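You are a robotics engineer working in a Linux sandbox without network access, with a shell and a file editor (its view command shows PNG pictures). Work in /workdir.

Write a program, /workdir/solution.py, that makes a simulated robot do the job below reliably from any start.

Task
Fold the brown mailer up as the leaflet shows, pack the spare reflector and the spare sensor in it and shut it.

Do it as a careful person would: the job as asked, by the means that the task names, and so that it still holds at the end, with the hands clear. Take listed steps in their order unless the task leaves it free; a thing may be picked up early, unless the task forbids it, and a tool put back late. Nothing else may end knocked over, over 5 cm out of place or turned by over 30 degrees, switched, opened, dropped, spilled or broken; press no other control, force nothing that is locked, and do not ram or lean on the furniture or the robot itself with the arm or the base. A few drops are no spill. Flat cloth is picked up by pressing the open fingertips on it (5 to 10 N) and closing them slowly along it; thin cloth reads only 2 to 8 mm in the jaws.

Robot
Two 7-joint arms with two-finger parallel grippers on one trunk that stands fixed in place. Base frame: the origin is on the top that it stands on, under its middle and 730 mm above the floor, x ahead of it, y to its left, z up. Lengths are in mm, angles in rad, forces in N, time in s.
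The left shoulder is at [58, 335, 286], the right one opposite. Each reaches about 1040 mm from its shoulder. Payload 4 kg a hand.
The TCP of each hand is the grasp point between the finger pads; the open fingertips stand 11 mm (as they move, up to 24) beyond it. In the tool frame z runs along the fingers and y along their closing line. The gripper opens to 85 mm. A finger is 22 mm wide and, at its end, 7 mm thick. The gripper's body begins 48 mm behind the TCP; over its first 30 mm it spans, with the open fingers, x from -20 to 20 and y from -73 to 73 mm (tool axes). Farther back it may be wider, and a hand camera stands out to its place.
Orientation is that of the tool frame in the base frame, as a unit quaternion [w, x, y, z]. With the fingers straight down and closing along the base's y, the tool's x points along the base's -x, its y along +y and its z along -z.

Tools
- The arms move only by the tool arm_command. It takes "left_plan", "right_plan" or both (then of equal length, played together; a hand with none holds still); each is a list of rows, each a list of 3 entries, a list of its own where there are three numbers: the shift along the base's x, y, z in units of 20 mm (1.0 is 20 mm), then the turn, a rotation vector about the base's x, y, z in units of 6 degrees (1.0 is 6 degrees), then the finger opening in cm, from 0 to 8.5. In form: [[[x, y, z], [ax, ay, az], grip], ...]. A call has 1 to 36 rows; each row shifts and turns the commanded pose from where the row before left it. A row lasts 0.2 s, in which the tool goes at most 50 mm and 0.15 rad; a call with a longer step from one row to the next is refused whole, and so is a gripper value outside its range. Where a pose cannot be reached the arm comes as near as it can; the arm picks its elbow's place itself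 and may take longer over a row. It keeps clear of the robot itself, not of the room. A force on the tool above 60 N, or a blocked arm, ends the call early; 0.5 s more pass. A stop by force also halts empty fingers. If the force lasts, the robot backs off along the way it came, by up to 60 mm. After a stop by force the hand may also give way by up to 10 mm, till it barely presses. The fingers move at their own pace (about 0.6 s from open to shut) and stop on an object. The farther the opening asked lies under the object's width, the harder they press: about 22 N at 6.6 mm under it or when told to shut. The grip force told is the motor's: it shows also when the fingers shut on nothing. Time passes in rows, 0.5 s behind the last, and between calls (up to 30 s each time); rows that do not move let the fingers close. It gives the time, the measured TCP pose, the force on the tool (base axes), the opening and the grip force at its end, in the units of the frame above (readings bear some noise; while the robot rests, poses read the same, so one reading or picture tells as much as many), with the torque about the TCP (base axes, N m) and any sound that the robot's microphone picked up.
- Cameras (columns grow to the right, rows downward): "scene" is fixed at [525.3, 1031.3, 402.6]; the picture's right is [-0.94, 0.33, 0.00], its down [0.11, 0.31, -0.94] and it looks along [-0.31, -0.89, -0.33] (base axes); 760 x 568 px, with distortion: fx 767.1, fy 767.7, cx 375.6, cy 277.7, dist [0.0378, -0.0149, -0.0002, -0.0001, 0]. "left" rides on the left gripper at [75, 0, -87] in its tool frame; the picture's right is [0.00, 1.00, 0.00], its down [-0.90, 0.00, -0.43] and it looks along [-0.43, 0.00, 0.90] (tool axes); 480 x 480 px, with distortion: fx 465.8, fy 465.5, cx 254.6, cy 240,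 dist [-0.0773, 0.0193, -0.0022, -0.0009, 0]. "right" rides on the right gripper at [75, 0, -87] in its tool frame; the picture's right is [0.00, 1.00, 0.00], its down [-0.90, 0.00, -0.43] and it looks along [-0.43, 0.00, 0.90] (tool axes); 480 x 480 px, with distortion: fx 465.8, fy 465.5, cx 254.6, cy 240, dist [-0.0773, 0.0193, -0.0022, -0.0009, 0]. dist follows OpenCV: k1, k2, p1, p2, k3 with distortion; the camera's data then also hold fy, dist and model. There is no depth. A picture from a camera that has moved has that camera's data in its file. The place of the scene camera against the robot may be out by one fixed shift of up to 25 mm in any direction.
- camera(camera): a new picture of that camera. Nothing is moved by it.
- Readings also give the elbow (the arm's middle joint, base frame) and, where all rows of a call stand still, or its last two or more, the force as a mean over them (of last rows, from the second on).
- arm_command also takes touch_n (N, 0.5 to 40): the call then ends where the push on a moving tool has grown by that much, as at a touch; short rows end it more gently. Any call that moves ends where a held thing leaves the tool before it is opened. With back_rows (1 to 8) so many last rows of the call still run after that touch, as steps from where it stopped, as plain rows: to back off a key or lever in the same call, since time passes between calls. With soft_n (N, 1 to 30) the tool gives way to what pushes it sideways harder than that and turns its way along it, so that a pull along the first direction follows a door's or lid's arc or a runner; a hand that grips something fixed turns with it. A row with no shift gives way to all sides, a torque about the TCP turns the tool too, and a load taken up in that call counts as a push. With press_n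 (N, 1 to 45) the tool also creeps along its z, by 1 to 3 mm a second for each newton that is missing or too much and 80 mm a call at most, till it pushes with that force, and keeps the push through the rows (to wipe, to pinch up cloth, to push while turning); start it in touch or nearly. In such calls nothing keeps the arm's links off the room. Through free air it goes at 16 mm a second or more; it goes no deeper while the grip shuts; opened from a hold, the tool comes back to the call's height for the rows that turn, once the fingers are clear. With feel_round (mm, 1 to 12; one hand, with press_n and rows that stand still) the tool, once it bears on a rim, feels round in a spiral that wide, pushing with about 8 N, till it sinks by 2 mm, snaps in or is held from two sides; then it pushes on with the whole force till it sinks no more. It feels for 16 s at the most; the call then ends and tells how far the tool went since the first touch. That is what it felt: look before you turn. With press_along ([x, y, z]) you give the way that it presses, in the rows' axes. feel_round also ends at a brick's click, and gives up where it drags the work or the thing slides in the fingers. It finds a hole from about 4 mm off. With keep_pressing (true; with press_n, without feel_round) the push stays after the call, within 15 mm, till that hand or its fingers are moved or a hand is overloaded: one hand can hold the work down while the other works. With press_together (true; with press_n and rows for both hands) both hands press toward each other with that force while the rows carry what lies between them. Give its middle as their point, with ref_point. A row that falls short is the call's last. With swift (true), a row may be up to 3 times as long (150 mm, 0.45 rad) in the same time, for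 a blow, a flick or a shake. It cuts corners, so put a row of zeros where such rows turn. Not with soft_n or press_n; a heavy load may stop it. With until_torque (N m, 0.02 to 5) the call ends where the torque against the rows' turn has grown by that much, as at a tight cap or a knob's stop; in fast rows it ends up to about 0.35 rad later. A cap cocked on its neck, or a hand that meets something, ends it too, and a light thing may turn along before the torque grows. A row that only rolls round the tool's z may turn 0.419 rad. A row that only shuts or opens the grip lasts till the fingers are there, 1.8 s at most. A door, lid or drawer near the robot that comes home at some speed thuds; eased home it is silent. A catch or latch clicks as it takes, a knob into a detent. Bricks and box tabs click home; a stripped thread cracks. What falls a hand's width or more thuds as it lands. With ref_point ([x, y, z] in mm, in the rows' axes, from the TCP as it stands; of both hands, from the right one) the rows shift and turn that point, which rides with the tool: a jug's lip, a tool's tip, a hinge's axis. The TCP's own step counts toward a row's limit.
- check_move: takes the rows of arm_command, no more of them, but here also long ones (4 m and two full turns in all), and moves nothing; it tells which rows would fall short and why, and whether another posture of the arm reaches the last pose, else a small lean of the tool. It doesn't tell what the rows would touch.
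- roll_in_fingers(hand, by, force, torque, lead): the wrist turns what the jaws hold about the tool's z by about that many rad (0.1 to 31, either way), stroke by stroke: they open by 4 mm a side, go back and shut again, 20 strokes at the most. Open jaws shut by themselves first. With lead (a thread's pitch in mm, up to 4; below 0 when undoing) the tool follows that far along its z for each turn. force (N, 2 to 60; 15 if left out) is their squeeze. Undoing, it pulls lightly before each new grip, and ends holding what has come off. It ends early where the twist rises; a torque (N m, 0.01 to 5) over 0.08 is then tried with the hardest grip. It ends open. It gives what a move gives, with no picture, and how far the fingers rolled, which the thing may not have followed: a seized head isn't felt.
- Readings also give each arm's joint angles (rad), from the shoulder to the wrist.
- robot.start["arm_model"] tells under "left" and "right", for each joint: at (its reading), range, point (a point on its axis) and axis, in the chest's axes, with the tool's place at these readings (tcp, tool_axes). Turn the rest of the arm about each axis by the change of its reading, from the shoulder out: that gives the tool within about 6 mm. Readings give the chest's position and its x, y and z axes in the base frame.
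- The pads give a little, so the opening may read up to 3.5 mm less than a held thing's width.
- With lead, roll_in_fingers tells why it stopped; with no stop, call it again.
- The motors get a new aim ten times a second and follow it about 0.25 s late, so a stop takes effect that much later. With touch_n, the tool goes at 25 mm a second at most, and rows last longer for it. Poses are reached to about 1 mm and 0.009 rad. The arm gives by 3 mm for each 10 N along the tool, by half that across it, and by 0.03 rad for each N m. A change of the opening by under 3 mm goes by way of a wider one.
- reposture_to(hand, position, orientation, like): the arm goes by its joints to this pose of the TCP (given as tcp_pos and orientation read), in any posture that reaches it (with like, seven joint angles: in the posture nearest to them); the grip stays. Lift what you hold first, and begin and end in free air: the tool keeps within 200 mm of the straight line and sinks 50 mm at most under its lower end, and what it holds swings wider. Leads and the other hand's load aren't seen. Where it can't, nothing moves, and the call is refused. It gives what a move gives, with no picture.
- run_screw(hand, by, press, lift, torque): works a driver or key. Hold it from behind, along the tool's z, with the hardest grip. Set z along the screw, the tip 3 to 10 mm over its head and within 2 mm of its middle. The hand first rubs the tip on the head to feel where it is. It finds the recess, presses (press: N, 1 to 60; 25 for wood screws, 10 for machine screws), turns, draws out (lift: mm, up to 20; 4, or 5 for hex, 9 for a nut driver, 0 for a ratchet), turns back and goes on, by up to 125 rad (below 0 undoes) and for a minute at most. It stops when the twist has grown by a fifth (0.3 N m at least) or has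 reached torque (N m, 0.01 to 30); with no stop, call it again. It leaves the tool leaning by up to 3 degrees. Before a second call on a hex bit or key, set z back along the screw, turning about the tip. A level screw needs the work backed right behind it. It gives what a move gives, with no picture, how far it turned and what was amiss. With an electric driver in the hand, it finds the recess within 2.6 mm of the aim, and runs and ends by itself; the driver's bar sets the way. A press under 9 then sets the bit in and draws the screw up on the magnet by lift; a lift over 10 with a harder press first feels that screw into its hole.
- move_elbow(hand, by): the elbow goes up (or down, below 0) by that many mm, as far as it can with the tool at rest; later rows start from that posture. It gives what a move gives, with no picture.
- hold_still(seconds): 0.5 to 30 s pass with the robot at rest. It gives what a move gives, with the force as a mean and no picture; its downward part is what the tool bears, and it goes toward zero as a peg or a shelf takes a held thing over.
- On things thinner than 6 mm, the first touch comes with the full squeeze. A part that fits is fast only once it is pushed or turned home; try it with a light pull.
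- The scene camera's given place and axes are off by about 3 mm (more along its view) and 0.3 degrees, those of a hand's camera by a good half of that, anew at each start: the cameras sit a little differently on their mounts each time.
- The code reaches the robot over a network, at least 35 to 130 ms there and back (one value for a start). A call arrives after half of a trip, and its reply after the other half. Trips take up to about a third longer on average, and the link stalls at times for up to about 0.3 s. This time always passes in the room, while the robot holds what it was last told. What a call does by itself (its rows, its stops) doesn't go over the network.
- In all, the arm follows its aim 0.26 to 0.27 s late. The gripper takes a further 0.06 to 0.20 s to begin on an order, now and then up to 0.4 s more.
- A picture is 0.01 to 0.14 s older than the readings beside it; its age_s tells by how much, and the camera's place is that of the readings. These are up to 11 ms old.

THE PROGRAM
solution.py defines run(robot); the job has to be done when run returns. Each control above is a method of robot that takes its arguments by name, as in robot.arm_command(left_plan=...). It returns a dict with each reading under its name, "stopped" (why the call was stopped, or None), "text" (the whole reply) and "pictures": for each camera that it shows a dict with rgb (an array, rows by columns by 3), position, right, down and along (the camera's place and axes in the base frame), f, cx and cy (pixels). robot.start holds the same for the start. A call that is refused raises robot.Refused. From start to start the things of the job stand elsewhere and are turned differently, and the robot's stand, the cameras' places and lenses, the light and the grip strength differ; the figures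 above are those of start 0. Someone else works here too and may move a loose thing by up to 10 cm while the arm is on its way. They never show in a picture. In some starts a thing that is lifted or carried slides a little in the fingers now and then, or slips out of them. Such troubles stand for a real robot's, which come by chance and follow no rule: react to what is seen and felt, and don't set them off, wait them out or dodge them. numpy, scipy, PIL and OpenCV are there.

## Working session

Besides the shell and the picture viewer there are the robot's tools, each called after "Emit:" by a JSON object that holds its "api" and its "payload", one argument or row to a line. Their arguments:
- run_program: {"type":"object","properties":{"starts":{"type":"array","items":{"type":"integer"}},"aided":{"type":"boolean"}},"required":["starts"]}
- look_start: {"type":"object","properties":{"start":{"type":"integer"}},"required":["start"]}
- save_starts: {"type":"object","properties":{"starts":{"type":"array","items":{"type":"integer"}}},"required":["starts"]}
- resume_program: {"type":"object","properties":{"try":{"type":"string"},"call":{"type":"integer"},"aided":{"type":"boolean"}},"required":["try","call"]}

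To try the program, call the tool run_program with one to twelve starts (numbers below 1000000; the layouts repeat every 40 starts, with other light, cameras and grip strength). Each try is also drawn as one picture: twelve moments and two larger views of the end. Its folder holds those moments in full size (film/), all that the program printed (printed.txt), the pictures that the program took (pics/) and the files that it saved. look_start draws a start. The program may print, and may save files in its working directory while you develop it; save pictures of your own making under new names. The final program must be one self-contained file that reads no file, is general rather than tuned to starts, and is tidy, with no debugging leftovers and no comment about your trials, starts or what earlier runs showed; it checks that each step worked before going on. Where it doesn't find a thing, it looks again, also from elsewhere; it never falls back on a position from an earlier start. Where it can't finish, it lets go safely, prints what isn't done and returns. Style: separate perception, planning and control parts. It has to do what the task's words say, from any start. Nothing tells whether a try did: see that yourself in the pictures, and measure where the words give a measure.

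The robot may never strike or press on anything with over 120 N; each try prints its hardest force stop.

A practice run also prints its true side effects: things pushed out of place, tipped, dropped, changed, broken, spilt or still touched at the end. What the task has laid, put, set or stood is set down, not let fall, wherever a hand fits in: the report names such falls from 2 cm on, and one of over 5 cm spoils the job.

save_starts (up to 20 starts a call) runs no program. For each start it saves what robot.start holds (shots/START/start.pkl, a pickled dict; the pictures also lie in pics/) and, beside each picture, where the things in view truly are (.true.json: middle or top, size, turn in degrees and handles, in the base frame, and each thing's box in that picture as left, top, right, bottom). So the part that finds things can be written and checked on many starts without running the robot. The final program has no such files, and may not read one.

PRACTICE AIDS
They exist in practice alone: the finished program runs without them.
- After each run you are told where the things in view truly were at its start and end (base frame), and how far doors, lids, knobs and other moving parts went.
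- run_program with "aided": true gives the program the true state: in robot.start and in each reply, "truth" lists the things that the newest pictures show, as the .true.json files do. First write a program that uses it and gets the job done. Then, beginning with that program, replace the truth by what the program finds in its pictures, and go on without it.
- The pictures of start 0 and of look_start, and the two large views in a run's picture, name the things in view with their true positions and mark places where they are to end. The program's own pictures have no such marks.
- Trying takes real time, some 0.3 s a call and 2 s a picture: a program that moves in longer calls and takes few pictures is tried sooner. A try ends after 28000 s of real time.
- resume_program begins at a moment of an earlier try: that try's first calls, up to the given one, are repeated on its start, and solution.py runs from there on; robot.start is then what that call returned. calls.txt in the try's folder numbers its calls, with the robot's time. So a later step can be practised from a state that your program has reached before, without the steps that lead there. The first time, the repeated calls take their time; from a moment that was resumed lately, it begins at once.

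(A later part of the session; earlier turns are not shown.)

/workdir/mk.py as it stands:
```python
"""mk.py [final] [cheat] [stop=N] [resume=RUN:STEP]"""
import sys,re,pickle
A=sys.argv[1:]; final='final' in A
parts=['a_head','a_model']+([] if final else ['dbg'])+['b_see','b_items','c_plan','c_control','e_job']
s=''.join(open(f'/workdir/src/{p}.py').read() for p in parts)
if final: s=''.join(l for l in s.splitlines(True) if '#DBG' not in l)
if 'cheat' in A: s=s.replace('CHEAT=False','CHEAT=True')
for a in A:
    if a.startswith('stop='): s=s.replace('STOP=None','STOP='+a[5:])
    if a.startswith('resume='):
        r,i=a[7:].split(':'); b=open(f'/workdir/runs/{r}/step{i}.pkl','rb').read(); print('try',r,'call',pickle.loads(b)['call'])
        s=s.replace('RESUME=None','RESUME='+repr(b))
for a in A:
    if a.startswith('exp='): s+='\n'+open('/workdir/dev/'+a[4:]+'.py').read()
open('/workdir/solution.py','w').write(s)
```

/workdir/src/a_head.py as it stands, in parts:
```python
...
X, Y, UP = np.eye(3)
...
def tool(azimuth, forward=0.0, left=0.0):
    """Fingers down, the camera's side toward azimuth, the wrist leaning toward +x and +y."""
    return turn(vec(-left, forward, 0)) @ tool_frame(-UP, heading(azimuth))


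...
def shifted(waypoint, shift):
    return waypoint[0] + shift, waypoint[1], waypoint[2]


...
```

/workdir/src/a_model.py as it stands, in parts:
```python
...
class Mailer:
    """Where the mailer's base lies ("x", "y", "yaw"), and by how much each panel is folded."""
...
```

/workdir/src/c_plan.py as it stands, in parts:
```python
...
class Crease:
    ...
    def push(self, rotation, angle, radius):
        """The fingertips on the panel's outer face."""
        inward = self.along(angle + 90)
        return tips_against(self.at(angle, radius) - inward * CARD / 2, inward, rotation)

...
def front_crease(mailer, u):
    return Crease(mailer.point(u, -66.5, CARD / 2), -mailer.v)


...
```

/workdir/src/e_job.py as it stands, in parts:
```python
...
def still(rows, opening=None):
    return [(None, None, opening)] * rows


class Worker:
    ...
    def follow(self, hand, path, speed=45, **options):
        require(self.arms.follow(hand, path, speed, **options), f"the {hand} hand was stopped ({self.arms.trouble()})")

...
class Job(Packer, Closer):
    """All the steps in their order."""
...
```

```bash
cd /workdir && sed -n 380,720p src/e_job.py; ls runs/084_start130; head -5 runs/084_start130/calls.txt; tail -15 runs/084_start130/calls.txt | cut -c1-150
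```

```text
            if self.arms.reaches(paths):
                break
        else:
            raise StepFailed("the hands cannot get at the front wall")
        dbg("handle", side, u, lifting, azimuth, place, frame)  #DBG
        self.arms.travel(goals)
        self.pin_and_check(side, place, frame)
        if self.mailer["front"] < 31:
            short, long = front_lift(self.mailer, u, lifting)
            self.arms.travel({hand: short[0]}, 130)
            self.follow(hand, short[1:], 4)
            self.follow(hand, long, 8)
            self.ease_back(hand, long[0][1], front_crease(self.mailer, u), 63)
            self.look([side], {"front": 36}, 8)
            require(self.mailer["front"] > 30, "the front wall did not rise")
        path = front_pinch(self.mailer, u, azimuth)
        self.arms.travel({hand: path[0]})
        self.follow(hand, path[1:] + still(3), 8)
        self.require_pinch(hand, "front wall")
        stations = self.site.slide(self.mailer, self.site.places["flat"])
        self.unpin(-side, stations)
        self.carry(hand, stations)
        self.require_pinch(hand, "front wall")
        return side

    def fold_front_wall(self):
        """Brings the blank to the work place and creases the front wall so far that it stays upright."""
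        side = self.site.lead if self.lies_at("flat") and self.mailer["front"] > 28 else self.fetch_blank()
        hand = HAND[side]
        self.pin(HAND[-side], (-side * 15, 50, CARD), (side * 180, -10))
        pose = with_grip(self.arms.here(hand), 60)
        upright, leaning = self.mailer.tool(-side * 90), self.mailer.tool(-side * 90, 20, side * 5)
        self.follow(hand, [pose] * 3 + [(pose[0] + 35 * UP - 22 * self.mailer.v, turn(self.mailer.u, -8) @ pose[1], None)])
        self.look([side], {"front": 36}, 15)
        require(self.lies_at("flat") and self.mailer["front"] > 25, "the blank has not come to the work place")
        crease = front_crease(self.mailer, side * 35)
        self.arms.travel({hand: crease.prop(upright, 25, 72)})
        self.follow(hand, [crease.prop(upright, angle, 63) for angle in (40, 55, 68, 80)]
                    + crease.sweep(upright, (95, 110), 48) + crease.sweep(leaning, (125, 140), 52), 8)
        flat = crease.push(leaning, 175, 52)
        self.arms.follow(hand, [crease.push(leaning, 160, 52), flat, shifted(flat, -5.4 * UP)] + still(1), 3)
        self.follow(hand, crease.sweep(leaning, (165, 150, 135, 120, 100, 85), 52)
                    + [tips_on(self.mailer.point(side * 35, -100, 52), upright)], 8)
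        self.look(SIDES, {"front": 86, **{("front ear", side): -39 for side in SIDES}})
        require(self.mailer["front"] > 72, "the front wall does not stay up")

    def crease_side(self, side):
        """Turns both ears of a side in, and starts the crease of its inner wall."""
        hand, outward = HAND[side], side * self.mailer.u
        front_ear, back_ear, inner = ("front ear", side), ("back ear", side), ("inner", side)
        self.pin(HAND[-side], (-side * 68, 56, CARD), (-side * 80,))
        self.look([side])
        mailer = self.mailer
        if mailer[front_ear] < 70:
            crease, rotation = Crease(mailer.point(side * 104.5, -66.5, 32), outward, mailer.v), mailer.tool(0, 10)
            self.arms.travel({hand: crease.push(rotation, -65, 45)})
            self.follow(hand, crease.sweep(rotation, [*range(-40, 161, 20), 175], 45), 10)
            self.follow(hand, crease.sweep(rotation, (160, 140, 120, 100, 80, 65), 45), 10)
        if mailer[back_ear] < 70:
            crease, rotation = back_ear_crease(mailer, side), mailer.tool(0, 25)
            self.raise_edge(hand, rotation, crease, 62.5, bite=10)
            self.follow(hand, crease.sweep(rotation, (95, 110, 125, 140, 155, 166, 175), 46), 8)
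            self.follow(hand, crease.sweep(rotation, (160, 140, 120, 100, 85), 46) + [crease.beside(rotation, 36, 46)], 10)
        if mailer[inner] < 22:
            crease = Crease(mailer.point(side * 176, 15, CARD / 2), outward)
            rotation = mailer.tool(*frame_in_reach(hand, mailer, (side * 240, 15, 0), [(0, 0), (0, 12)]))
            self.raise_edge(hand, rotation, crease, 63)
            self.ease_back(hand, rotation, crease, 63)
        self.look(SIDES, {"front": 80, front_ear: 87, back_ear: 89, inner: 31})
        require(min(self.mailer[front_ear], self.mailer[back_ear]) > 70, "an ear does not stay turned in")
        require(self.mailer[inner] > 22, "the inner wall did not rise")

    @staticmethod
    def ear_pose(mailer, side, angle, hold, lean, sink=0.0, opening=0):
        """The fingers on a back ear, hold = (along the back wall, along the ear), with the wall at angle."""
        crease = Crease(mailer.point(side * 104.5, 66.5, CARD / 2), mailer.v)
        point = crease.at(angle, hold[0]) + hold[1] * crease.along(angle + 90) - sink * UP
        return point, mailer.tool(0, lean), opening

    def pinch_ears(self, sides, angle, hold, lean):
        poses = {HAND[side]: self.ear_pose(self.mailer, side, angle, hold, lean, opening=45) for side in sides}
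        self.arms.travel({hand: drawn_back(pose, 45) for hand, pose in poses.items()}, 120)
        require(self.arms.move({hand: [pose] + still(4, 0) for hand, pose in poses.items()}, 15), "an ear is in the way")
        for hand in poses:
            self.require_pinch(hand, "back ear")

    def raise_back_wall(self, side):
        """Raises the back wall by its ears, in strokes between which the hands take a new grip in turn. The blank
        slides forward meanwhile so that the lid clears the mast. The hand of the other side goes on holding the
        wall, just short of upright, so that the side wall's top passes in front of it."""
        def slid(angle):
            share = np.interp(angle, (16, 24, 32, 40, 48), (1, 0.95, 0.65, 0.3, 0))
            place = between(self.site.places["flat"], self.site.places["rising"], share).place()
            return self.mailer.changed({**place, "back": angle})

        def on_ear(k, angle):
            return self.ear_pose(slid(angle), k, angle, hold, lean + angle - start, (angle - start) / 15)

        for hand in HANDS:
            self.arms.go_home(hand)
        for stroke in range(7):
            start = self.mailer["back"]
            end = 88 if start > 48 else start + 31
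            hold, lean = (14 + 0.45 * start, 50 - start / 12), start if start < 20 else -3
            self.pinch_ears([side] if stroke else SIDES, start, hold, lean)
            if stroke:
                self.let_go(HAND[-side])
                self.pinch_ears([-side], start, hold, lean)
            self.both(lambda k: [on_ear(k, angle) for angle in np.linspace(start, end, 7)], 10)
            self.let_go(HAND[side])
            self.mailer = slid(end)
            self.look([side], {"back": end - 2}, 12)
            if self.mailer["back"] > 88.5:
                self.follow(HAND[-side], [on_ear(-side, end + 87 - self.mailer["back"])] * 3, 4)
                self.glance([side], {"back": 87})
            if self.mailer["back"] > 83:
                return
        raise StepFailed("the back wall is not upright")

    def right_front_wall(self, side):
        """Pushes the front wall just past upright, so that its ears lie below the wall tops."""
        crease, rotation = front_crease(self.mailer, side * 55), self.mailer.tool(0, 17)
        self.arms.travel({HAND[side]: crease.push(rotation, 62, 50)})
        self.follow(HAND[side], crease.sweep(rotation, (80, 90, 95, 95, 95, 85, 70, 60), 50), 6)

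    def bend_wall_over(self, hand, wall):
        """Raises the outer panel, creases the strip on its top and leads the inner panel over the ears."""
        self.arms.travel({hand: wall.under_edge(0, 25, 8)})
        self.follow(hand, [wall.under_edge(*folds) for folds in ((0, 35), (2, 50), (10, 60), (18, 68))]
                    + [wall.on_inner_panel(outer, 10, 62, 36) for outer in (30, 45, 60, 75, 90)], 8)
        self.follow(hand, [wall.on_inner_panel(*state) for state in ((75, 7, 52, 36), (60, 4, 40, 36), (52, 2, 36, 34))], 8)
        self.follow(hand, [wall.on_inner_panel(*state) for state in ((58, 3, 40, 20), (66, 4, 44, 8), (80, 4, 44, 7))], 6)
        over_strip = ((109, 79), (106, 76), (103, 72), (101, 68), (99, 64), (98, 61), (100, 58), (103, 57))
        self.follow(hand, [wall.at(*place) for place in over_strip] + still(2), 2)
        self.follow(hand, [wall.at(103, 70), wall.at(125, 80), wall.at(160, 80)] + still(2, 50), 8)
        over_ears = ((42, 42, 30), (60, 50, 40), (75, 58, 46), (90, 66, 52))
        self.follow(hand, [wall.on_inner_panel(*folds, 35, 50) for folds in over_ears], 8)

    def seat_wall(self, hand, wall):
        """Closes the fingers low on the rolled wall so that its tabs find their slots, and presses them home.
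        Tells whether they clicked."""
        clicks = self.arms.clicks
        for width, z in ((44, 28), (40, 16), (40, 6), (30, 6), (22, 7), (15, 8)):
            self.follow(hand, [wall.astride(z, width)], 4)
        self.follow(hand, [wall.at(104.5, 8, width=9)] * 3, 3)
        self.follow(hand, [wall.at(105, 7, tilt=3, width=9), wall.at(105.5, 7, tilt=6, width=9)] + still(2), 3)
        self.follow(hand, [wall.at(104.5, 7, width=9)] + still(3, 24), 3)
        self.follow(hand, [wall.on_top(10, 78, 24)] + still(3, 0), 20)
        for v in (10, -30, 35):
            self.follow(hand, [wall.on_top(v, 78), wall.on_top(v, 68)], 20)
            self.follow(hand, [wall.on_top(v, 58)] * 3, 2)
            if self.arms.clicks > clicks:
                self.follow(hand, [wall.on_top(v, 51)] * 2, 2)
            self.follow(hand, [wall.on_top(v, 78)])
            if self.arms.clicks >= clicks + 2:
                break
        return self.arms.clicks > clicks

    def roll_wall(self, side):
        wall = SideWall(self.mailer, side)
        self.bend_wall_over(HAND[side], wall)
        if not self.seat_wall(HAND[side], wall):
            raise DeadEnd("the side wall did not click home")
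        self.mailer = self.mailer.changed({(panel, side): 90 for panel in ("outer", "top", "inner")})

    def hold_wall(self, side, v):
        """Holds the box by a finished side wall."""
        pose = with_grip(tips_on(self.mailer.point(side * 104.5, v, 20), self.mailer.tool(0, 15), 9), 40)
        self.arms.travel({HAND[side]: shifted(pose, 60 * UP)})
        self.follow(HAND[side], [pose] + still(4, 0) + [with_grip(shifted(pose, -2.5 * UP), 0)], 20)
        self.require_pinch(HAND[side], "side wall", 9.5)

    def slide_box(self, side, stage):
        """Slides the box by its held side wall to the place for that stage, unless it lies near there."""
        goal = self.site.places[stage]
        if np.linalg.norm(goal.origin - self.mailer.origin) > 25:
            self.stand_by(HAND[-side])
            self.carry(HAND[side], [goal])

    def release_wall(self, side):
        pose = with_grip(self.arms.here(HAND[side]), 35)
        self.follow(HAND[side], [pose] * 3 + [shifted(pose, 100 * UP)])

    def close_first_side(self, side):
        self.raise_back_wall(side)
        self.right_front_wall(side)
        self.roll_wall(side)

    def close_second_side(self, side):
        self.hold_wall(-side, 25)
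        if self.arms.opening(HAND[side]) < 14:
            self.let_go(HAND[side])
        self.mailer = self.mailer.changed({"back": 85, "front": 87})
        self.look([side], shift=10)
        self.roll_wall(side)
        self.slide_box(-side, "wings")
        self.release_wall(-side)
        upright = {("outer", k): 90 for k in SIDES}
        self.look(SIDES, upright)
        require(min(self.mailer[wall] for wall in upright) > 72, "a side wall has sprung open")
        self.mailer = self.mailer.changed(upright)


class Closer(Folder):
    """Shuts the lid. Its angles count from upright toward the front."""

    def lid_crease(self, u=0.0, v=66.5):
        return Crease(self.mailer.point(u, v, 64.5), UP, -self.mailer.v)

    def crease_tuck(self, side):
        """Bends the tuck flap over while the other hand holds the box."""
        self.look(SIDES, {"lid": 0}, where="above")
        self.hold_wall(-side, -20)
        self.slide_box(-side, "tuck")
        hand, lid = HAND[side], self.lid_crease(side * 55)
        root = self.mailer.outlines()["lid"][1:3].mean(0) - lid.point
        rest = np.degrees(np.arctan2(-root @ self.mailer.v, root[2]))

        def on_flap(angle, flap, radius, opening=0):
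            return tips_at(lid.at(angle, 130) + radius * lid.along(flap), self.mailer.tool(side * 90, flap), opening)

        flap = rest + max(self.mailer["tuck"], 4)
        grip = on_flap(rest, flap, 28, 60)
        self.arms.travel({hand: drawn_back(grip, 55)}, 330)
        self.follow(hand, [grip] + [on_flap(rest, flap, 28)] * 4, 20)
        self.require_pinch(hand, "tuck flap")
        bend = ((-8, 15), (-14, 35), (-22, 55), (-28, 70), (-32, 80), (-32, 80))
        self.follow(hand, [on_flap(*angles, 28) for angles in bend if angles[1] > flap], 10, spin=5.7)
        self.require_pinch(hand, "tuck flap")
        self.follow(hand, [on_flap(*angles, 28) for angles in ((-10, 68), (14, 68), (6, 60))]
                    + [on_flap(6, 60, 28, 40)] * 3 + [on_flap(6, 60, 85, 40)], 15, spin=5.7)
        self.arms.travel({hand: (self.mailer.point(side * 230, -80, 300), self.mailer.tool(side * 60), None)})
        self.slide_box(-side, "wings")
        self.release_wall(-side)
        self.look(SIDES, {"lid": 2, "tuck": 53}, where="above")
        require(self.mailer["tuck"] > 28, "the tuck flap does not stay bent")

    def wing_pose(self, side, angle, fold, opening=0):
        """The fingers on a wing that is folded in by fold, with the lid at angle."""
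        lid = self.lid_crease(side * 96.5)
        wing = side * self.mailer.u * cos(fold) + lid.along(angle + 90) * sin(fold)
        rotation = tool_frame(-lid.along(angle) * cos(20) - wing * sin(20), wing)
        return tips_at(lid.at(angle, 80) + 42 * wing, rotation, opening)

    def enter_wings(self):
        """Turns both wings in and lowers the lid till they stand between the side walls."""
        self.arms.travel({HAND[side]: drawn_back(self.wing_pose(side, 5, 0, 70), 45) for side in SIDES})
        self.both(lambda side: [self.wing_pose(side, 5, 0, 70)] + [self.wing_pose(side, 5, 0)] * 4, 20)
        for hand in HANDS:
            self.require_pinch(hand, "wing")
        self.both(lambda side: [self.wing_pose(side, 4, fold) for fold in (20, 40, 60, 80, 95, 95)], 12, spin=6.9)
        slide = self.site.places["shut"].origin - self.site.places["wings"].origin
        if slide.any():
            self.mailer = self.mailer.changed({"x": self.mailer["x"] + slide[0], "y": self.mailer["y"] + slide[1]})
            self.both(lambda side: [self.wing_pose(side, 4, 95)] * 2, 7)
        self.both(lambda side: [self.wing_pose(side, *angles) for angles in ((12, 95), (22, 95), (32, 95))], 8)
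        self.both(lambda side: [self.wing_pose(side, angle, 93) for angle in (42, 50, 50)], 8)

    def leave_wing(self, side):
        pose = self.wing_pose(side, 50, 90, 22)
        self.follow(HAND[side], [pose] * 4 + [drawn_back(pose, 42)], 25)
        self.follow(HAND[side], [(self.mailer.point(side * 130, -120, 135), self.mailer.tool(0, 55), 22),
                                 (self.mailer.point(side * 190, -125, 165), self.mailer.tool(0, 45), 0)])

    def shut_lid(self, side):
        """One finger takes the lid over and brings it down while the other steers the tuck flap in."""
        self.enter_wings()
        mailer, steering, pressing = self.mailer, HAND[side], HAND[-side]
        lid, behind, ahead = self.lid_crease(v=69), mailer.tool(180, -10), mailer.tool(0, 22)

        def on_lid(angle, depth=1.5):
            return shifted(lid.push(behind, angle, 24), depth * lid.along(angle + 90))

        def on_flap(angle, fold, radius):
            return Crease(lid.at(angle, 130), UP, -mailer.v).push(ahead, angle + fold, radius)

        self.leave_wing(-side)
        self.follow(pressing, [(mailer.point(-side * 190, -60, 230), mailer.tool(0), 0)])
        self.arms.travel({pressing: on_lid(50, -12)}, 230)
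        self.follow(pressing, [on_lid(50, -3), on_lid(52), on_lid(52)], 5)
        self.leave_wing(side)
        self.follow(steering, [(mailer.point(side * 120, -110, 220), ahead, 0), on_flap(52, 30, 45)])
        for state in ((53, 60, 44), (53, 80, 40), (53, 100, 36), (54, 112, 34)):
            self.follow(steering, [on_flap(*state)] * 2, 6)
        for angle, fold, radius in ((60, 111, 32), (65, 109, 32), (70, 107, 30), (75, 105, 24), (79, 102, 17)):
            self.both(lambda k: [on_flap(angle, fold, radius) if k == side else on_lid(angle + 1)] * 2, 5)
        self.follow(steering, [shifted(self.arms.here(steering), 10 * UP - 25 * mailer.v), (mailer.point(0, -90, 150), ahead, 0)])
        self.follow(pressing, [on_lid(angle) for angle in (84, 88, 92, 92)], 3)
        self.follow(steering, [tips_on(mailer.point(0, -45, z), mailer.tool(0, 10)) for z in (100, 75)])
        self.follow(steering, [tips_on(mailer.point(0, -45, 58), mailer.tool(0, 10))] * 3, 3)
        self.both(lambda k: [shifted(self.arms.here(HAND[k]), 100 * UP + k * aside * mailer.u) for aside in (0, 130)])
        self.mailer = mailer.changed({"back": 87, "tuck": 85, **{("wing", k): 89 for k in SIDES}})
        self.look(SIDES, {"lid": 95}, 10, "side")
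        require(self.mailer["back"] + self.mailer["lid"] > 173, "the lid does not stay shut")


class Job(Packer, Closer):
    """All the steps in their order."""

    def steps(self):
        """What each step is called, the step, its arguments, and the folds that a failed attempt leaves in doubt."""
        def sided(side, *panels):
            return [(panel, side) for panel in panels]

        yield "finding the mailer and the spare parts", self.survey, (), []
        for name in self.items:
            yield "making room", self.clear_away, (name,), ["front"]
        lead = self.site.lead
        yield "turning the blank round", self.turn_blank, (), sided(-1, "back ear")
        yield "the front wall", self.fold_front_wall, (), ["front", *sided(1, "front ear"), *sided(-1, "front ear")]
        for side in SIDES:
            yield "the ears", self.crease_side, (side,), sided(side, "front ear", "back ear", "inner")
        yield "the first side wall", self.close_first_side, (lead,), ["back", *sided(lead, "outer", "top", "inner")]
        yield "the second side wall", self.close_second_side, (-lead,), sided(-lead, "outer", "top", "inner")
        for name in self.items:
            yield f"packing the {name}", self.pack, (name,), ["lid"]
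        yield "the tuck flap", self.crease_tuck, (lead,), ["lid", "tuck"]
        yield "shutting the lid", self.shut_lid, (lead,), ["lid", "tuck", *sided(1, "wing"), *sided(-1, "wing")]


def run(robot):
    job = Job(robot)
    dbg_count = -1  #DBG
    for what, *step in job.steps():
        dbg_count += 1  #DBG
        if dbg_step(job, dbg_count, what): continue  #DBG
        try:
            job.attempt(*step)
        except DeadEnd as trouble:
            print(f"Not done: {what} ({trouble}), and all that comes after it.")
            break
    else:
        print("Done: the mailer is folded, packed and shut.")
    if STOP: return  #DBG
    job.hands_off()
calls.txt
film
film.png
log.txt
printed.txt
solution.py
1 2.8 s arm_command
2 3.6 s arm_command
3 15.6 s reposture_to
4 20.0 s arm_command
5 20.1 s camera
55 138.9 s arm_command
56 143.5 s arm_command
57 146.9 s arm_command
58 147.9 s arm_command
59 148.9 s arm_command
60 149.8 s arm_command
61 150.8 s arm_command
62 151.8 s arm_command
63 152.8 s arm_command
64 153.8 s arm_command
65 154.6 s arm_command
66 155.4 s arm_command
67 156.2 s arm_command
68 157.0 s arm_command
69 157.8 s arm_command
```

```bash
cd /workdir && cat > dev/x_back.py <<'EOF'
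def run(robot):
    job=Job(robot); a=job.arms; m=job.mailer=Mailer(dict(x=280.2,y=-1.9,yaw=90.6)); side=1
    upright, leaning = m.tool(-side * 90), m.tool(-side * 90, 20, side * 5); crease = front_crease(m, side * 35)
    a.aim['left']=shifted(crease.push(leaning,175,52),-5.4*UP)[:2]; a.grip['left']=0
    for ang,r in ((165,52),(150,52),(135,54),(120,57),(110,58),(100,59),(92,60),(85,62),(80,70),(70,80)):
        a.follow('left',[crease.push(leaning,ang,r)],8)
    a.follow('left',still(5))
EOF
python3 mk.py exp=x_back; grep -n "fold_front_wall" runs/083_start130/log.txt | cut -c1-220 | head -40
```

```text
59:#52 fold_front_wall:1662 l 392,39,95 g61 | F=39 
60:#53 fold_front_wall:1663 l 367,150,249 g85 sw-50 | 
61:SEEN#54 fold_front_wall:1663 mis=0.003 280.6,-1.6,90.6 F=38
62:#55 fold_front_wall:1666 l 429,35,39 e4,0,3 g0 | 
63:#56 fold_front_wall:1667 l 321,36,61 e3,1,0 F8,1,1 g0 | F=136 rfe=-3 lfe=-3 tilt1 
64:#57 fold_front_wall:1670 l 309,36,41 e6,1,13 F6,5,29 g0 | F=162 rfe=-79 lfe=-79 
65:#58 fold_front_wall:1671 l 383,36,77 e3,2,1 F1,3,5 g0 | F=67 rfe=-39 lfe=-39 
66:#59 fold_front_wall:1673 l 365,150,248 g86 sw-54 r 368,-153,251 e1,-3,1 g85 sw-78 | F=69 
67:SEEN#61 fold_front_wall:1673 mis=0.004 280.2,-1.9,90.6 F=69 rfe=-36 lfe=-36
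68:FAILED fold_front_wall the front wall does not stay up
73:#68 fold_front_wall:1662 l 419,143,426 e-2,3,1 g60 | 
74:#69 fold_front_wall:1663 l 368,152,249 e4,2,-1 g85 sw-51 | 
75:SEEN#70 fold_front_wall:1663 mis=0.005 280.5,-1.4,90.8 F=72
76:#71 fold_front_wall:1666 l 426,36,36 g0 | 
77:#72 fold_front_wall:1667 l 318,36,62 F3,-1,0 g0 | F=138 
78:#73 fold_front_wall:1670 l 306,36,42 e3,0,14 F4,5,32 g0 | F=162 rfe=-79 lfe=-79 
79:#74 fold_front_wall:1671 l 380,36,78 F2,0,5 g0 | F=70 rfe=-42 lfe=-42 
80:#75 fold_front_wall:1673 l 362,150,250 g85 sw-54 r 368,-150,250 g85 sw-92 | F=73 
81:SEEN#77 fold_front_wall:1673 mis=0.004 280.2,-1.9,90.7 F=69 rfe=-33 lfe=-36 OFF rfe:-33/-42
82:FAILED fold_front_wall the front wall does not stay up
87:#84 fold_front_wall:1662 l 420,141,425 g60 | 
88:#85 fold_front_wall:1663 l 361,151,251 e-3,2,1 g85 sw-54 | 
89:SEEN#86 fold_front_wall:1663 mis=0.004 280.6,-1.4,90.8 F=69
90:#87 fold_front_wall:1666 l 422,34,37 e-4,-1,0 g0 | 
91:#88 fold_front_wall:1667 l 318,37,61 F2,1,1 g0 | F=139 
92:#89 fold_front_wall:1670 l 306,35,42 e3,-1,14 F3,4,33 g0 | F=162 rfe=-79 lfe=-79 
93:#90 fold_front_wall:1671 l 380,36,78 F1,3,5 g0 | F=69 rfe=-43 lfe=-43 
94:#91 fold_front_wall:1673 l 362,152,251 g85 sw-52 r 370,-149,250 g85 sw-103 | F=75 
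95:SEEN#93 fold_front_wall:1673 mis=0.004 280.5,-1.9,90.7 F=72 rfe=-36 lfe=-39 OFF rfe:-36/-43
96:FAILED fold_front_wall the front wall does not stay up
101:#100 fold_front_wall:1662 l 419,142,425 g60 | 
102:#101 fold_front_wall:1663 l 367,151,251 e3,1,1 g85 sw-53 | 
103:SEEN#102 fold_front_wall:1663 mis=0.004 280.9,-1.4,90.8 F=72
104:#103 fold_front_wall:1666 l 426,35,35 g0 | 
105:#104 fold_front_wall:1667 l 318,37,62 g0 | F=138 
106:#105 fold_front_wall:1670 l 307,36,41 e3,0,14 F4,6,35 g0 | F=162 rfe=-79 lfe=-79 
107:#106 fold_front_wall:1671 l 379,35,75 g0 | F=95 rfe=-44 lfe=-44 
108:#107 fold_front_wall:1673 l 362,150,250 g85 sw-51 r 369,-149,250 g85 sw-120 | 
109:SEEN#109 fold_front_wall:1673 mis=0.003 280.0,-1.7,90.8 F=93 rfe=-42 lfe=-43
```

Emit:
{"api": "resume_program", "payload": {
  "try": "083_start130",
  "call": 57,
  "aided": true
}}

```text
start 130: the program ran to its end; ended at 159 s after 11 calls; force stops 0; side effects: mailer is still touched; picture: runs/085_start130/film.png
truly, at the start (base frame, mm): brown mailer middle [227.0, -67.0, 2.0], turned 85.0 degrees; spare reflector middle [82.0, 166.0, 9.0], turned 148.0 degrees; brown mailer inside top [223.0, -67.0, 3.0], turned 85.0 degrees; spare sensor middle [171.0, -426.0, 11.0], turned 168.0 degrees; brown mailer right front ear middle [335.0, 58.0, 2.0], turned to -0.0 degrees (shut 90.0, open 0.0); brown mailer front wall middle [324.0, -76.0, 2.0], turned to 0.0 degrees (shut 90.0, open 0.0); brown mailer right outer wall middle [239.0, 72.0, 2.0], turned to 0.0 degrees (shut 90.0, open 0.0); brown mailer right wall top middle [243.0, 107.0, 2.0], turned to 0.0 degrees (shut 90.0, open 0.0); dustpan middle [370.0, -900.0, 399.0], turned -90.0 degrees; brown mailer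 right inner wall middle [246.0, 141.0, 2.0], turned to 0.0 degrees (shut 90.0, open 0.0); brown mailer left front ear middle [311.0, -210.0, 2.0], turned to -0.0 degrees (shut 90.0, open 0.0); brown mailer right back ear middle [143.0, 76.0, 2.0], turned to 0.0 degrees (shut 90.0, open 0.0); brown mailer back wall middle [129.0, -59.0, 2.0], turned to -0.0 degrees (shut 90.0, open 0.0); brown mailer left outer wall middle [214.0, -207.0, 2.0], turned to 0.0 degrees (shut 90.0, open 0.0); brown mailer left wall top middle [211.0, -242.0, 2.0], turned to 0.0 degrees (shut 90.0, open 0.0); brown mailer left inner wall middle [208.0, -276.0, 2.0], turned to 0.0 degrees (shut 90.0, open 0.0)
truly, at the end (base frame, mm): brown mailer middle [281.0, -1.0, 2.0], turned 91.0 degrees; spare reflector middle [264.0, 321.0, 9.0], turned -180.0 degrees; brown mailer inside top [277.0, -1.0, 3.0], turned 91.0 degrees; spare sensor middle [171.0, -426.0, 11.0], turned 168.0 degrees; brown mailer back wall middle [182.0, -2.0, 2.0], turned to 0.0 degrees (shut 90.0, open 0.0); brown mailer front wall middle [348.0, 0.0, 33.0], turned to 88.0 degrees (shut 90.0, open 0.0); brown mailer right front ear middle [366.0, 128.0, 31.0], turned to -39.2 degrees (shut 90.0, open 0.0); brown mailer left back ear middle [185.0, -137.0, 2.0], turned to 0.1 degrees (shut 90.0, open 0.0); brown mailer left outer wall middle [282.0, -141.0, 2.0], turned to 0.2 degrees (shut 90.0, open 0.0); brown mailer lid middle [86.0, -3.0, 2.0], turned to -0.0 degrees (shut 90.0, open 0.0); brown mailer right back ear middle [182.0, 133.0, 2.0], turned to 0.1 degrees (shut 90.0, open 0.0); brown mailer right outer wall middle [279.0, 139.0, 2.0], turned to 0.2 degrees (shut 90.0, open 0.0); brown mailer left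 wall top middle [283.0, -176.0, 2.0], turned to -0.0 degrees (shut 90.0, open 0.0); brown mailer left front ear middle [368.0, -128.0, 31.0], turned to -39.2 degrees (shut 90.0, open 0.0); brown mailer left lid wing middle [86.0, -124.0, 2.0], turned to 0.0 degrees (shut 90.0, open 0.0); brown mailer right wall top middle [279.0, 174.0, 2.0], turned to -0.0 degrees (shut 90.0, open 0.0)
truly, parts that move: brown mailer right front ear turns from 90 (shut) to 0 (open) degrees: -0 at the start, -78.8 to -0 on the way, -39.2 at the end; brown mailer front wall turns from 90 (shut) to 0 (open) degrees: 0 at the start, 0 to 162 on the way, 88 at the end; brown mailer right outer wall turns from 90 (shut) to 0 (open) degrees: 0 at the start, 0 to 0.2 on the way, 0.2 at the end; brown mailer right wall top turns from 90 (shut) to 0 (open) degrees: 0 at the start, 0 to 0 on the way, -0 at the end; brown mailer right inner wall turns from 90 (shut) to 0 (open) degrees: 0 at the start, 0 to 0 on the way, -0 at the end; brown mailer left front ear turns from 90 (shut) to 0 (open) degrees: -0 at the start, -78.8 to -0 on the way, -39.2 at the end; brown mailer right back ear turns from 90 (shut) to 0 (open) degrees: 0 at the start, 0 to 0.1 on the way, 0.1 at the end; brown mailer back wall turns from 90 (shut) to 0 (open) degrees: -0 at the start, -0 to 0.1 on the way, 0 at the end
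```

```bash
cd /workdir && cat runs/085_start130/log.txt | cut -c1-200; grep -h "fold_front_wall:.* F=\(8\|9\|7\|6\)[0-9]" runs/08[03]_start*/log.txt | cut -c1-160 | head -40
```

```text
#1 run:1971 l 307,36,44 e2,0,3 F4,0,7 g0 | x=281 yaw=91 F=159 rfe=-74 lfe=-74 
#2 run:1971 l 310,37,53 F2,-1,2 g0 | F=149 rfe=-48 lfe=-48 
#3 run:1971 l 322,38,65 g0 | F=133 rfe=-39 lfe=-39 
#4 run:1971 l 332,37,76 g0 | F=118 
#5 run:1971 l 343,37,81 g0 | F=107 
#6 run:1971 l 355,37,83 g0 | F=96 
#7 run:1971 l 364,37,83 g0 | F=88 
#8 run:1971 l 373,36,84 g0 | 
#9 run:1971 l 381,37,90 g0 | 
#10 run:1971 l 396,39,92 g0 | 
#11 run:1972 l 396,39,93 g0 | 
#78 fold_front_wall:1619 r 479,-321,75 g0 | F=86 rfe=-38 lfe=-38 
SEEN#83 fold_front_wall:1621 mis=0.006 377.3,-287.3,89.6 F=84 rfe=-39 lfe=-38
#80 fold_front_wall:1619 l 380,36,77 F0,2,3 g0 | F=67 rfe=-39 lfe=-39 
SEEN#83 fold_front_wall:1621 mis=0.006 277.1,0.4,90.6 F=69 rfe=-39 lfe=-36
SEEN#93 fold_front_wall:1611 mis=0.006 277.3,0.6,90.7 F=69
#97 fold_front_wall:1619 l 378,37,76 g0 | F=92 rfe=-42 lfe=-42 
SEEN#100 fold_front_wall:1621 mis=0.003 276.7,0.7,90.6 F=91 rfe=-41 lfe=-41
#62 fold_front_wall:1619 l 379,37,75 g0 | F=82 rfe=-39 lfe=-39 
SEEN#65 fold_front_wall:1621 mis=0.003 278.4,0.4,90.6 F=81 rfe=-39 lfe=-39
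#64 fold_front_wall:1619 r 376,-37,78 g0 | F=71 rfe=-38 lfe=-38 
SEEN#67 fold_front_wall:1621 mis=0.003 277.4,-0.4,89.8 F=72 rfe=-39 lfe=-36
SEEN#76 fold_front_wall:1611 mis=0.012 277.3,-0.2,89.8 F=69
#80 fold_front_wall:1619 l 378,35,77 g0 | F=92 rfe=-41 lfe=-41 
SEEN#83 fold_front_wall:1621 mis=0.002 277.0,-0.1,89.8 F=91 rfe=-41 lfe=-40
#95 fold_front_wall:1619 l 380,34,76 g0 | F=82 rfe=-39 lfe=-39 
SEEN#98 fold_front_wall:1621 mis=0.002 278.7,0.0,90.1 F=78 rfe=-36 lfe=-36
#60 fold_front_wall:1619 l 378,35,75 g0 | F=87 rfe=-39 lfe=-39 
SEEN#63 fold_front_wall:1621 mis=0.003 277.4,-0.7,90.6 F=84 rfe=-36 lfe=-35
#130 fold_front_wall:1619 l 379,38,76 g0 | F=86 rfe=-38 lfe=-38 
SEEN#133 fold_front_wall:1621 mis=0.004 277.0,0.4,90.9 F=84 rfe=-38 lfe=-38
#61 fold_front_wall:1619 l 379,34,75 g0 | y=0 F=87 rfe=-39 lfe=-39 
SEEN#64 fold_front_wall:1621 mis=0.003 279.1,-1.2,90.4 F=84 rfe=-37 lfe=-39
#77 fold_front_wall:1619 l 378,37,77 g0 sw58 | F=82 rfe=-39 lfe=-39 
SEEN#80 fold_front_wall:1621 mis=0.002 278.0,1.0,90.4 F=81 rfe=-39 lfe=-39
#95 fold_front_wall:1619 l 377,36,76 g0 | F=82 rfe=-39 lfe=-39 
SEEN#98 fold_front_wall:1621 mis=0.004 278.0,-2.3,92.1 F=78 rfe=-36 lfe=-36
#53 fold_front_wall:1619 l 378,36,77 g0 | F=82 rfe=-38 lfe=-38 
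SEEN#56 fold_front_wall:1621 mis=0.003 278.1,-0.2,90.3 F=78 rfe=-36 lfe=-36
#57 fold_front_wall:1619 l 378,36,76 g0 | F=87 rfe=-39 lfe=-39 
SEEN#60 fold_front_wall:1621 mis=0.003 277.7,-0.5,90.4 F=84 rfe=-38 lfe=-38
#58 fold_front_wall:1671 l 383,36,77 e3,2,1 F1,3,5 g0 | F=67 rfe=-39 lfe=-39 
#59 fold_front_wall:1673 l 365,150,248 g86 sw-54 r 368,-153,251 e1,-3,1 g85 sw-78 | F=69 
SEEN#61 fold_front_wall:1673 mis=0.004 280.2,-1.9,90.6 F=69 rfe=-36 lfe=-36
SEEN#70 fold_front_wall:1663 mis=0.005 280.5,-1.4,90.8 F=72
#74 fold_front_wall:1671 l 380,36,78 F2,0,5 g0 | F=70 rfe=-42 lfe=-42 
#75 fold_front_wall:1673 l 362,150,250 g85 sw-54 r 368,-150,250 g85 sw-92 | F=73 
SEEN#77 fold_front_wall:1673 mis=0.004 280.2,-1.9,90.7 F=69 rfe=-33 lfe=-36 OFF rfe:-33/-42
SEEN#86 fold_front_wall:1663 mis=0.004 280.6,-1.4,90.8 F=69
#90 fold_front_wall:1671 l 380,36,78 F1,3,5 g0 | F=69 rfe=-43 lfe=-43 
#91 fold_front_wall:1673 l 362,152,251 g85 sw-52 r 370,-149,250 g85 sw-103 | F=75 
```

```bash
cd /workdir && grep -n "" runs/083_start164/log.txt | sed -n 1,200p | grep -n -A60 "STEP 4" | cut -c1-240 | head -90
```

```text
37:37:STEP 4 the front wall call=32 clock=75
38-38:#33 go_home:1220 l 349,321,328 g85 | 
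39-39:REPOSTURE left [360.4 249.3 330. ] sw9 None
40-40:#35 go_home:1220 r 301,-323,331 e1,-3,1 g51 | 
41-41:REPOSTURE right [ 359.8 -250.   330.5] sw8 None
42-42:#37 fetch_blank:1623 l 359,250,180 g85 sw-46 r 360,-252,179 g51 | 
43-43:check left right every row is in reach
44-44:handle 1 40 (0, 0, 0) -90 (40, 45, 3.0) (180, 0)
45-45:#39 fetch_blank:1635 l 358,194,251 g85 sw-52 r 189,182,162 g85 | 
46-46:#40 pin:1317 r 190,182,22 g85 | 
47-47:#41 pin:1318 r 190,183,13 e1,1,10 F-2,-5,17 g86 | 
48-48:#42 pin:1322 r 191,184,12 e2,2,22 F-2,-13,43 g87 | 
49-49:SEEN#43 pin_and_check:1574 mis=0.007 201.8,122.8,54.0 
50-50:#44 fetch_blank:1639 l 344,68,28 g0 sw-54 | 
51-51:#45 fetch_blank:1640 l 330,82,55 e10,-4,3 F15,-5,2 g0 sw-52 | x=200 y=127 F=29 
52-52:#46 fetch_blank:1641 l 296,103,69 F4,-2,2 g0 sw-50 | F=77 
53-53:#47 ease_back:1564 l 340,73,27 g0 sw-52 | F=36 
54-54:#48 fetch_blank:1643 l 358,195,251 g85 sw-58 | 
55-55:SEEN#49 fetch_blank:1643 mis=0.007 199.2,128.1,54.3 F=39
56-56:#50 fetch_blank:1646 l 310,95,79 g60 | 
57-57:#51 fetch_blank:1647 l 294,108,60 F1,-2,1 g3 | F=70 
58-58:UNPIN [-12, -19, -33, -3, -10, 13, 23, 23, 23, -30]
59-59:#52 unpin:1596 r 192,182,34 e38,22,-66 F0,2,4 g85 | x=198 y=129 stopped in row 3 (right hand): the held thing left the tool; the commanded pose is now the measured one right hand out of reach, approached as far as the arm can: row 3 (
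60-60:#53 unpin:1596 r 189,179,72 e34,19,-28 g85 |  right hand out of reach, approached as far as the arm can: row 2 (row 2: the arm would meet the other arm; short by 26.0 mm and 0.0 rad)
61-61:ELBOW left sw-22
62-62:ELBOW right sw22
63-63:#56 unpin:1596 r 189,179,71 e34,19,-29 g85 |  right hand out of reach, approached as far as the arm can: row 1 (row 1: the arm would meet the other arm; short by 29.0 mm and 0.017 rad)
64-64:#57 go_home:1220 r 189,179,71 e0,0,-259 g85 |  right hand out of reach, approached as far as the arm can: row 1 (row 1: the arm would meet the other arm; short by 43.0 mm and 0.0 rad)
65-65:ELBOW left sw-27
66-66:ELBOW right sw22
67-67:#60 go_home:1220 r 189,179,71 e0,0,-259 g85 |  right hand out of reach, approached as far as the arm can: row 1 (row 1: the arm would meet the other arm; short by 43.0 mm and 0.0 rad)
68-68:REPOSTURE right [ 360.2 -249.8  329.8] sw8 None
69-69:#62 unpin:1596 r 248,-28,330 e94,-188,230 g85 |  right hand out of reach, approached as far as the arm can: row 13 (row 13: the arm would meet the other arm; short by 24.0 mm and 0.122 rad)
70-70:ELBOW left sw-25
71-71:ELBOW right sw-13
72-72:#65 unpin:1596 r 248,-28,330 e94,-189,230 g85 |  right hand out of reach, approached as far as the arm can: row 1 (row 1: the arm would meet the other arm; short by 28.0 mm and 0.14 rad)
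73-73:FAILED fold_front_wall a hand did not get to its place (out of reach)
74-74:#66 let_go:1329 l 305,102,117 g30 | x=181 y=141 F=36 
75-75:#67 hands_off:1345 l 305,102,200 g30 | 
76-76:TURNS [-39, -46, -3]
77-77:#68 attempt:1354 r 214,-56,390 g85 | 
78-78:#69 attempt:1354 l 377,172,390 g85 | 
79-79:SEEN#71 attempt:1354 mis=0.005 180.5,141.9,55.2 F=36 rfe=-1 lfe=-1
80-80:#72 go_home:1220 l 377,172,390 g85 | 
81-81:REPOSTURE left [360.5 249.7 329.9] sw5 None
82-82:#74 go_home:1220 r 214,-56,390 g85 | 
83-83:REPOSTURE right [ 359.7 -250.2  329.6] sw7 None
84-84:#76 fetch_blank:1623 l 361,249,180 g85 r 359,-252,180 g85 sw-50 | 
85-85:check left right every row is in reach
86-86:handle 1 40 (0, 0, 0) -90 (40, 45, 3.0) (180, 0)
87-87:#78 fetch_blank:1635 l 336,218,251 g85 r 164,199,165 g85 | 
88-88:#79 pin:1317 r 165,199,22 g85 | 
89-89:#80 pin:1318 r 166,201,13 e0,1,10 F-2,-6,20 g86 | 
90-90:#81 pin:1322 r 167,202,13 e0,1,19 F-2,-10,34 g86 | 
91-91:SEEN#82 pin_and_check:1574 mis=0.007 180.6,142.0,55.2 
92-92:#83 fetch_blank:1646 l 293,112,80 g60 | 
93-93:#84 fetch_blank:1647 l 276,125,61 F3,-2,0 g3 | F=70 
94-94:UNPIN [-15, -23, -36, -9, -11, 6, 16, 16, 16, -35]
95-95:#85 unpin:1596 r 168,200,57 e33,27,-43 g85 | x=179 y=144  right hand out of reach, approached as far as the arm can: row 2 (row 2: the arm would meet the other arm; short by 7.0 mm and 0.0 rad)
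96-96:ELBOW left sw-14
97-97:ELBOW right sw7
```

```bash
cd /workdir && head -20 runs/083_start90/log.txt | cut -c1-260; grep -B1 -A8 "grasp" runs/083_start152/log.txt | cut -c1-220 | head -90
```

```text
STEP 0 finding the mailer and the spare parts call=0 clock=0
#1 draw_in:1239 r 204,-717,446 e63,-172,-7 g85 EL99,-432,696 | x=227 y=-67 yaw=85 stopped in row 5 (right hand): the force on the tool passed its limit at 60 N (the readings are from after the stop); the commanded pose is now the measured one
#2 draw_in:1239 r 189,-706,439 e89,-161,-17 g85 EL108,-440,690 | stopped in row 5 (right hand): the force on the tool passed its limit at 64 N (the readings are from after the stop); the commanded pose is now the measured one
#3 draw_in:1239 r 221,-548,448 g85 | 
#5 views_from:1367 l 299,240,400 g85 r 302,-241,399 g85 | 
#8 views_from:1367 l 380,149,401 g85 r 380,-152,399 g85 | 
#11 go_home:1220 r 380,-152,399 g85 | 
REPOSTURE right [ 360.  -250.2  330.4] sw7 None
#13 views_from:1367 l 300,240,401 g85 r 300,-240,399 g85 | 
SEEN#15 survey:1381 mis=0.012 228.3,-66.7,84.9 
{'left': array([ 1.6,  1.1, -1.1, -0.1,  0.2, -0.1]), 'right': array([ 1.2,  0.8,  0. , -0.1,  0.1, -0. ])} {'left': array([1., 1., 1.]), 'right': array([0.9, 1. , 1.1])}
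SITE inf {'flat': (280, 0), 'rising': (380, 0), 'wings': (280, 0), 'tuck': (280, 0), 'shut': (280, 0)}
ITEM#15 find:1409 reflector [ 85.8 166.7] 148 [0.9] err [3.8 0.7] 0 z9.0 t0
ITEM#15 find:1409 sensor [ 180.4 -416.7] 168 [0.54] err [ 3.  10.6] 0 z11.0 t0
STEP 1 making room call=15 clock=29
#16 stand_by:1415 l 350,321,240 g85 | 
#17 stand_by:1415 r 351,-319,239 g85 | 
check left every row is in reach
grasp reflector left 180 24 0 0 0 [271.1 320.   61.4]
#19 approach:1459 l 114,148,90 g77 | 
check left every row is in reach
grasp reflector left 180 24 22 0 0 [271.1 320.   61.4]
#28 approach:1459 l 60,152,90 g77 | 
ITEM#29 approach:1466 reflector [ 57.3 184. ] 77 [0.9, 0.72] err [ 0.3 -2. ] 0 z9.0 t0
#30 transfer:1483 l 60,164,60 g77 | 
#31 transfer:1484 l 58,178,27 g77 | 
#32 transfer:1485 l 57,179,29 e-1,1,3 F0,0,6 g57 | 
#33 let_go:1329 l 60,160,82 g77 | 
#34 hands_off:1345 l 60,160,201 g77 | 
#35 views_from:1367 l 309,135,330 g85 | 
--
check left every row is in reach
grasp reflector left 180 24 12 0 0 [271.1 320.   61.4]
#45 approach:1459 l 66,151,89 g77 | 
#46 go_home:1220 l 64,152,332 g77 | 
REPOSTURE left [360.1 250.1 330.1] sw4 None
#48 approach:1462 l 65,151,90 g77 | 
ITEM#49 approach:1466 reflector [ 58.  185.6] 90 [0.87, 0.74] err [ 1.  -0.4] 0 z9.0 t0
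#50 transfer:1483 l 63,166,59 g77 | 
#51 transfer:1484 l 60,180,25 g77 | 
#52 transfer:1485 l 59,180,26 g56 | 
--
check left every row is in reach
grasp reflector left 180 24 0 0 0 [271.1 320.   61.4]
#65 approach:1459 l 64,149,92 g77 sw66 | 
#66 go_home:1220 l 62,151,332 g77 | 
REPOSTURE left [360.  249.9 330.2] sw4 None
#68 approach:1462 l 60,150,91 g77 sw77 | 
ITEM#69 approach:1466 reflector [ 57.8 186.2] 94 [0.92, 0.77] err [-0.2 -0.8] 1 z9.0 t0
#70 transfer:1483 l 59,166,60 g77 sw77 | 
#71 transfer:1484 l 59,181,26 g77 sw72 | 
#72 transfer:1485 l 59,181,26 g52 sw72 | 
```

```bash
cd /workdir && grep -A42 "STEP 2" runs/083_start143/log.txt | cut -c1-220; grep -h "^handle" runs/0[78]*_start*/log.txt | sort | uniq -c | sort -rn; grep -h "^grasp" runs/0[78]*_start*/log.txt | awk '{print $2,$3,$4,$5,$6,$7,$8}' | awk '$5!=0||$6!=0||$7!=0' | sort | uniq -c
```

```text
STEP 2 making room call=25 clock=58
#26 stand_by:1415 r 349,-320,239 g85 | 
check right every row is in reach
grasp sensor right 0 42 12 15 17.0 [ 291.  -320.    61.8]
#28 approach:1459 r 111,-207,78 g85 sw-61 | 
ITEM#29 approach:1466 sensor [  39.7 -241.4] 3 [0.52, 0.54] err [ 2.2 -0.2] 1 z11.0 t0
#30 transfer:1483 r 87,-212,54 g85 sw-56 | 
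#31 transfer:1484 r 64,-217,29 g85 | 
#32 transfer:1485 r 64,-217,28 g33 | 
#33 let_go:1329 r 92,-209,77 g67 sw-58 | 
#34 hands_off:1345 r 94,-210,202 g67 | 
#35 views_from:1367 r 311,-191,333 e1,1,3 g86 | 
#37 views_from:1367 r 309,-190,331 g86 | 
ITEM#38 find:1409 sensor [  12.6 -227.4] -2 [0.4] err [ 2.1 -0.7] 0 z11.0 t0
FAILED clear_away the fingers missed the sensor
#39 go_home:1220 r 309,-190,331 g86 | 
REPOSTURE right [ 359.4 -249.7  330. ] sw6 None
#41 attempt:1354 l 374,142,391 g85 r 225,-94,392 g86 | 
SEEN#43 attempt:1354 mis=0.003 197.9,88.0,58.0 F=4
#44 stand_by:1415 l 349,320,240 g85 | 
#45 stand_by:1415 r 350,-322,240 g86 | 
check left left hand would fall short: row 7 (row 7: the arm would meet the other arm; short by 27.0 mm and 0.14 rad; another posture of the arm reaches the last pose)
  no: left 180 6 0 15 0 [  -4.1 -226.8   26.5]
check left left hand would fall short: row 7, 8 (row 7: the arm would meet the other arm; short by 31.0 mm and 0.157 rad; another posture of the arm reaches the last pose)
  no: left 180 12 0 0 0 [   9.2 -227.3   27.2]
check left every row is in reach
grasp sensor left 180 18 0 0 0 [315.1 365.   62.7]
#49 approach:1459 l -14,-228,96 g67 sw58 | 
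#50 go_home:1220 l -13,-228,331 g67 sw46 | 
REPOSTURE left [360.4 250.2 329.8] sw5 None
#52 approach:1462 l -13,-226,95 g67 | 
ITEM#53 approach:1466 sensor [   9.6 -226.3] -2 [0.75, 0.7] err [-0.9  0.4] 0 z11.0 t0
#54 transfer:1483 l -6,-228,62 g67 | 
#55 transfer:1484 l 5,-227,29 F1,-1,3 g67 | 
#56 transfer:1485 l 4,-226,29 F1,0,3 g42 | 
#58 transfer:1491 l 313,366,62 e-3,1,0 g42 sw-53 | 
#59 transfer:1493 l 313,366,29 e-2,1,4 g42 sw-51 | stopped in row 10 (left hand): the force on the tool changed by as much as was asked; the commanded pose now lies on the row's line, as far along as the tool got
#60 transfer:1501 l 334,366,145 e-3,1,0 g51 sw-45 | 
ITEM#61 transfer:1507 sensor [306.5 365. ] -0 [0.76, 0.75, 1.0] err [-0.  0.] 0 z11.0 t0
STEP 3 turning the blank round call=61 clock=142
STEP 4 the front wall call=61 clock=142
#62 go_home:1220 l 334,366,330 g51 | 
REPOSTURE left [359.7 249.7 330. ] sw5 None
     47 handle 1 40 (0, 0, 0) -90 (40, 45, 3.0) (180, 0)
     13 handle -1 -40 (0, 0, 0) 90 (-40, 45, 3.0) (-180, 0)
      2 handle 1 70 (0, 0, 0) -90 (70, 45, 3.0) (180, 0)
      1 handle 1 10 (0, 0, 0) -90 (10, 45, 3.0) (180, 0)
      1 handle 1 -40 (0, 0, 0) -90 (-40, 45, 3.0) (180, 0)
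      1 reflector left 180 24 0 15 0
      1 reflector left 180 24 12 0 0
      1 reflector left 180 24 22 0 0
      1 reflector left 180 30 0 15 0
      2 reflector left 180 30 12 0 0
      1 reflector left 180 36 0 0 12.0
      1 reflector right 0 -6 0 15 -12.0
      1 reflector right 0 0 0 15 0
      1 sensor right 0 12 -12 0 -17.0
      1 sensor right 0 24 0 15 0
      1 sensor right 0 30 0 15 0
      1 sensor right 0 42 12 15 17.0
      1 sensor right 0 48 12 15 17.0
      1 sensor right 0 6 -12 0 -17.0
```

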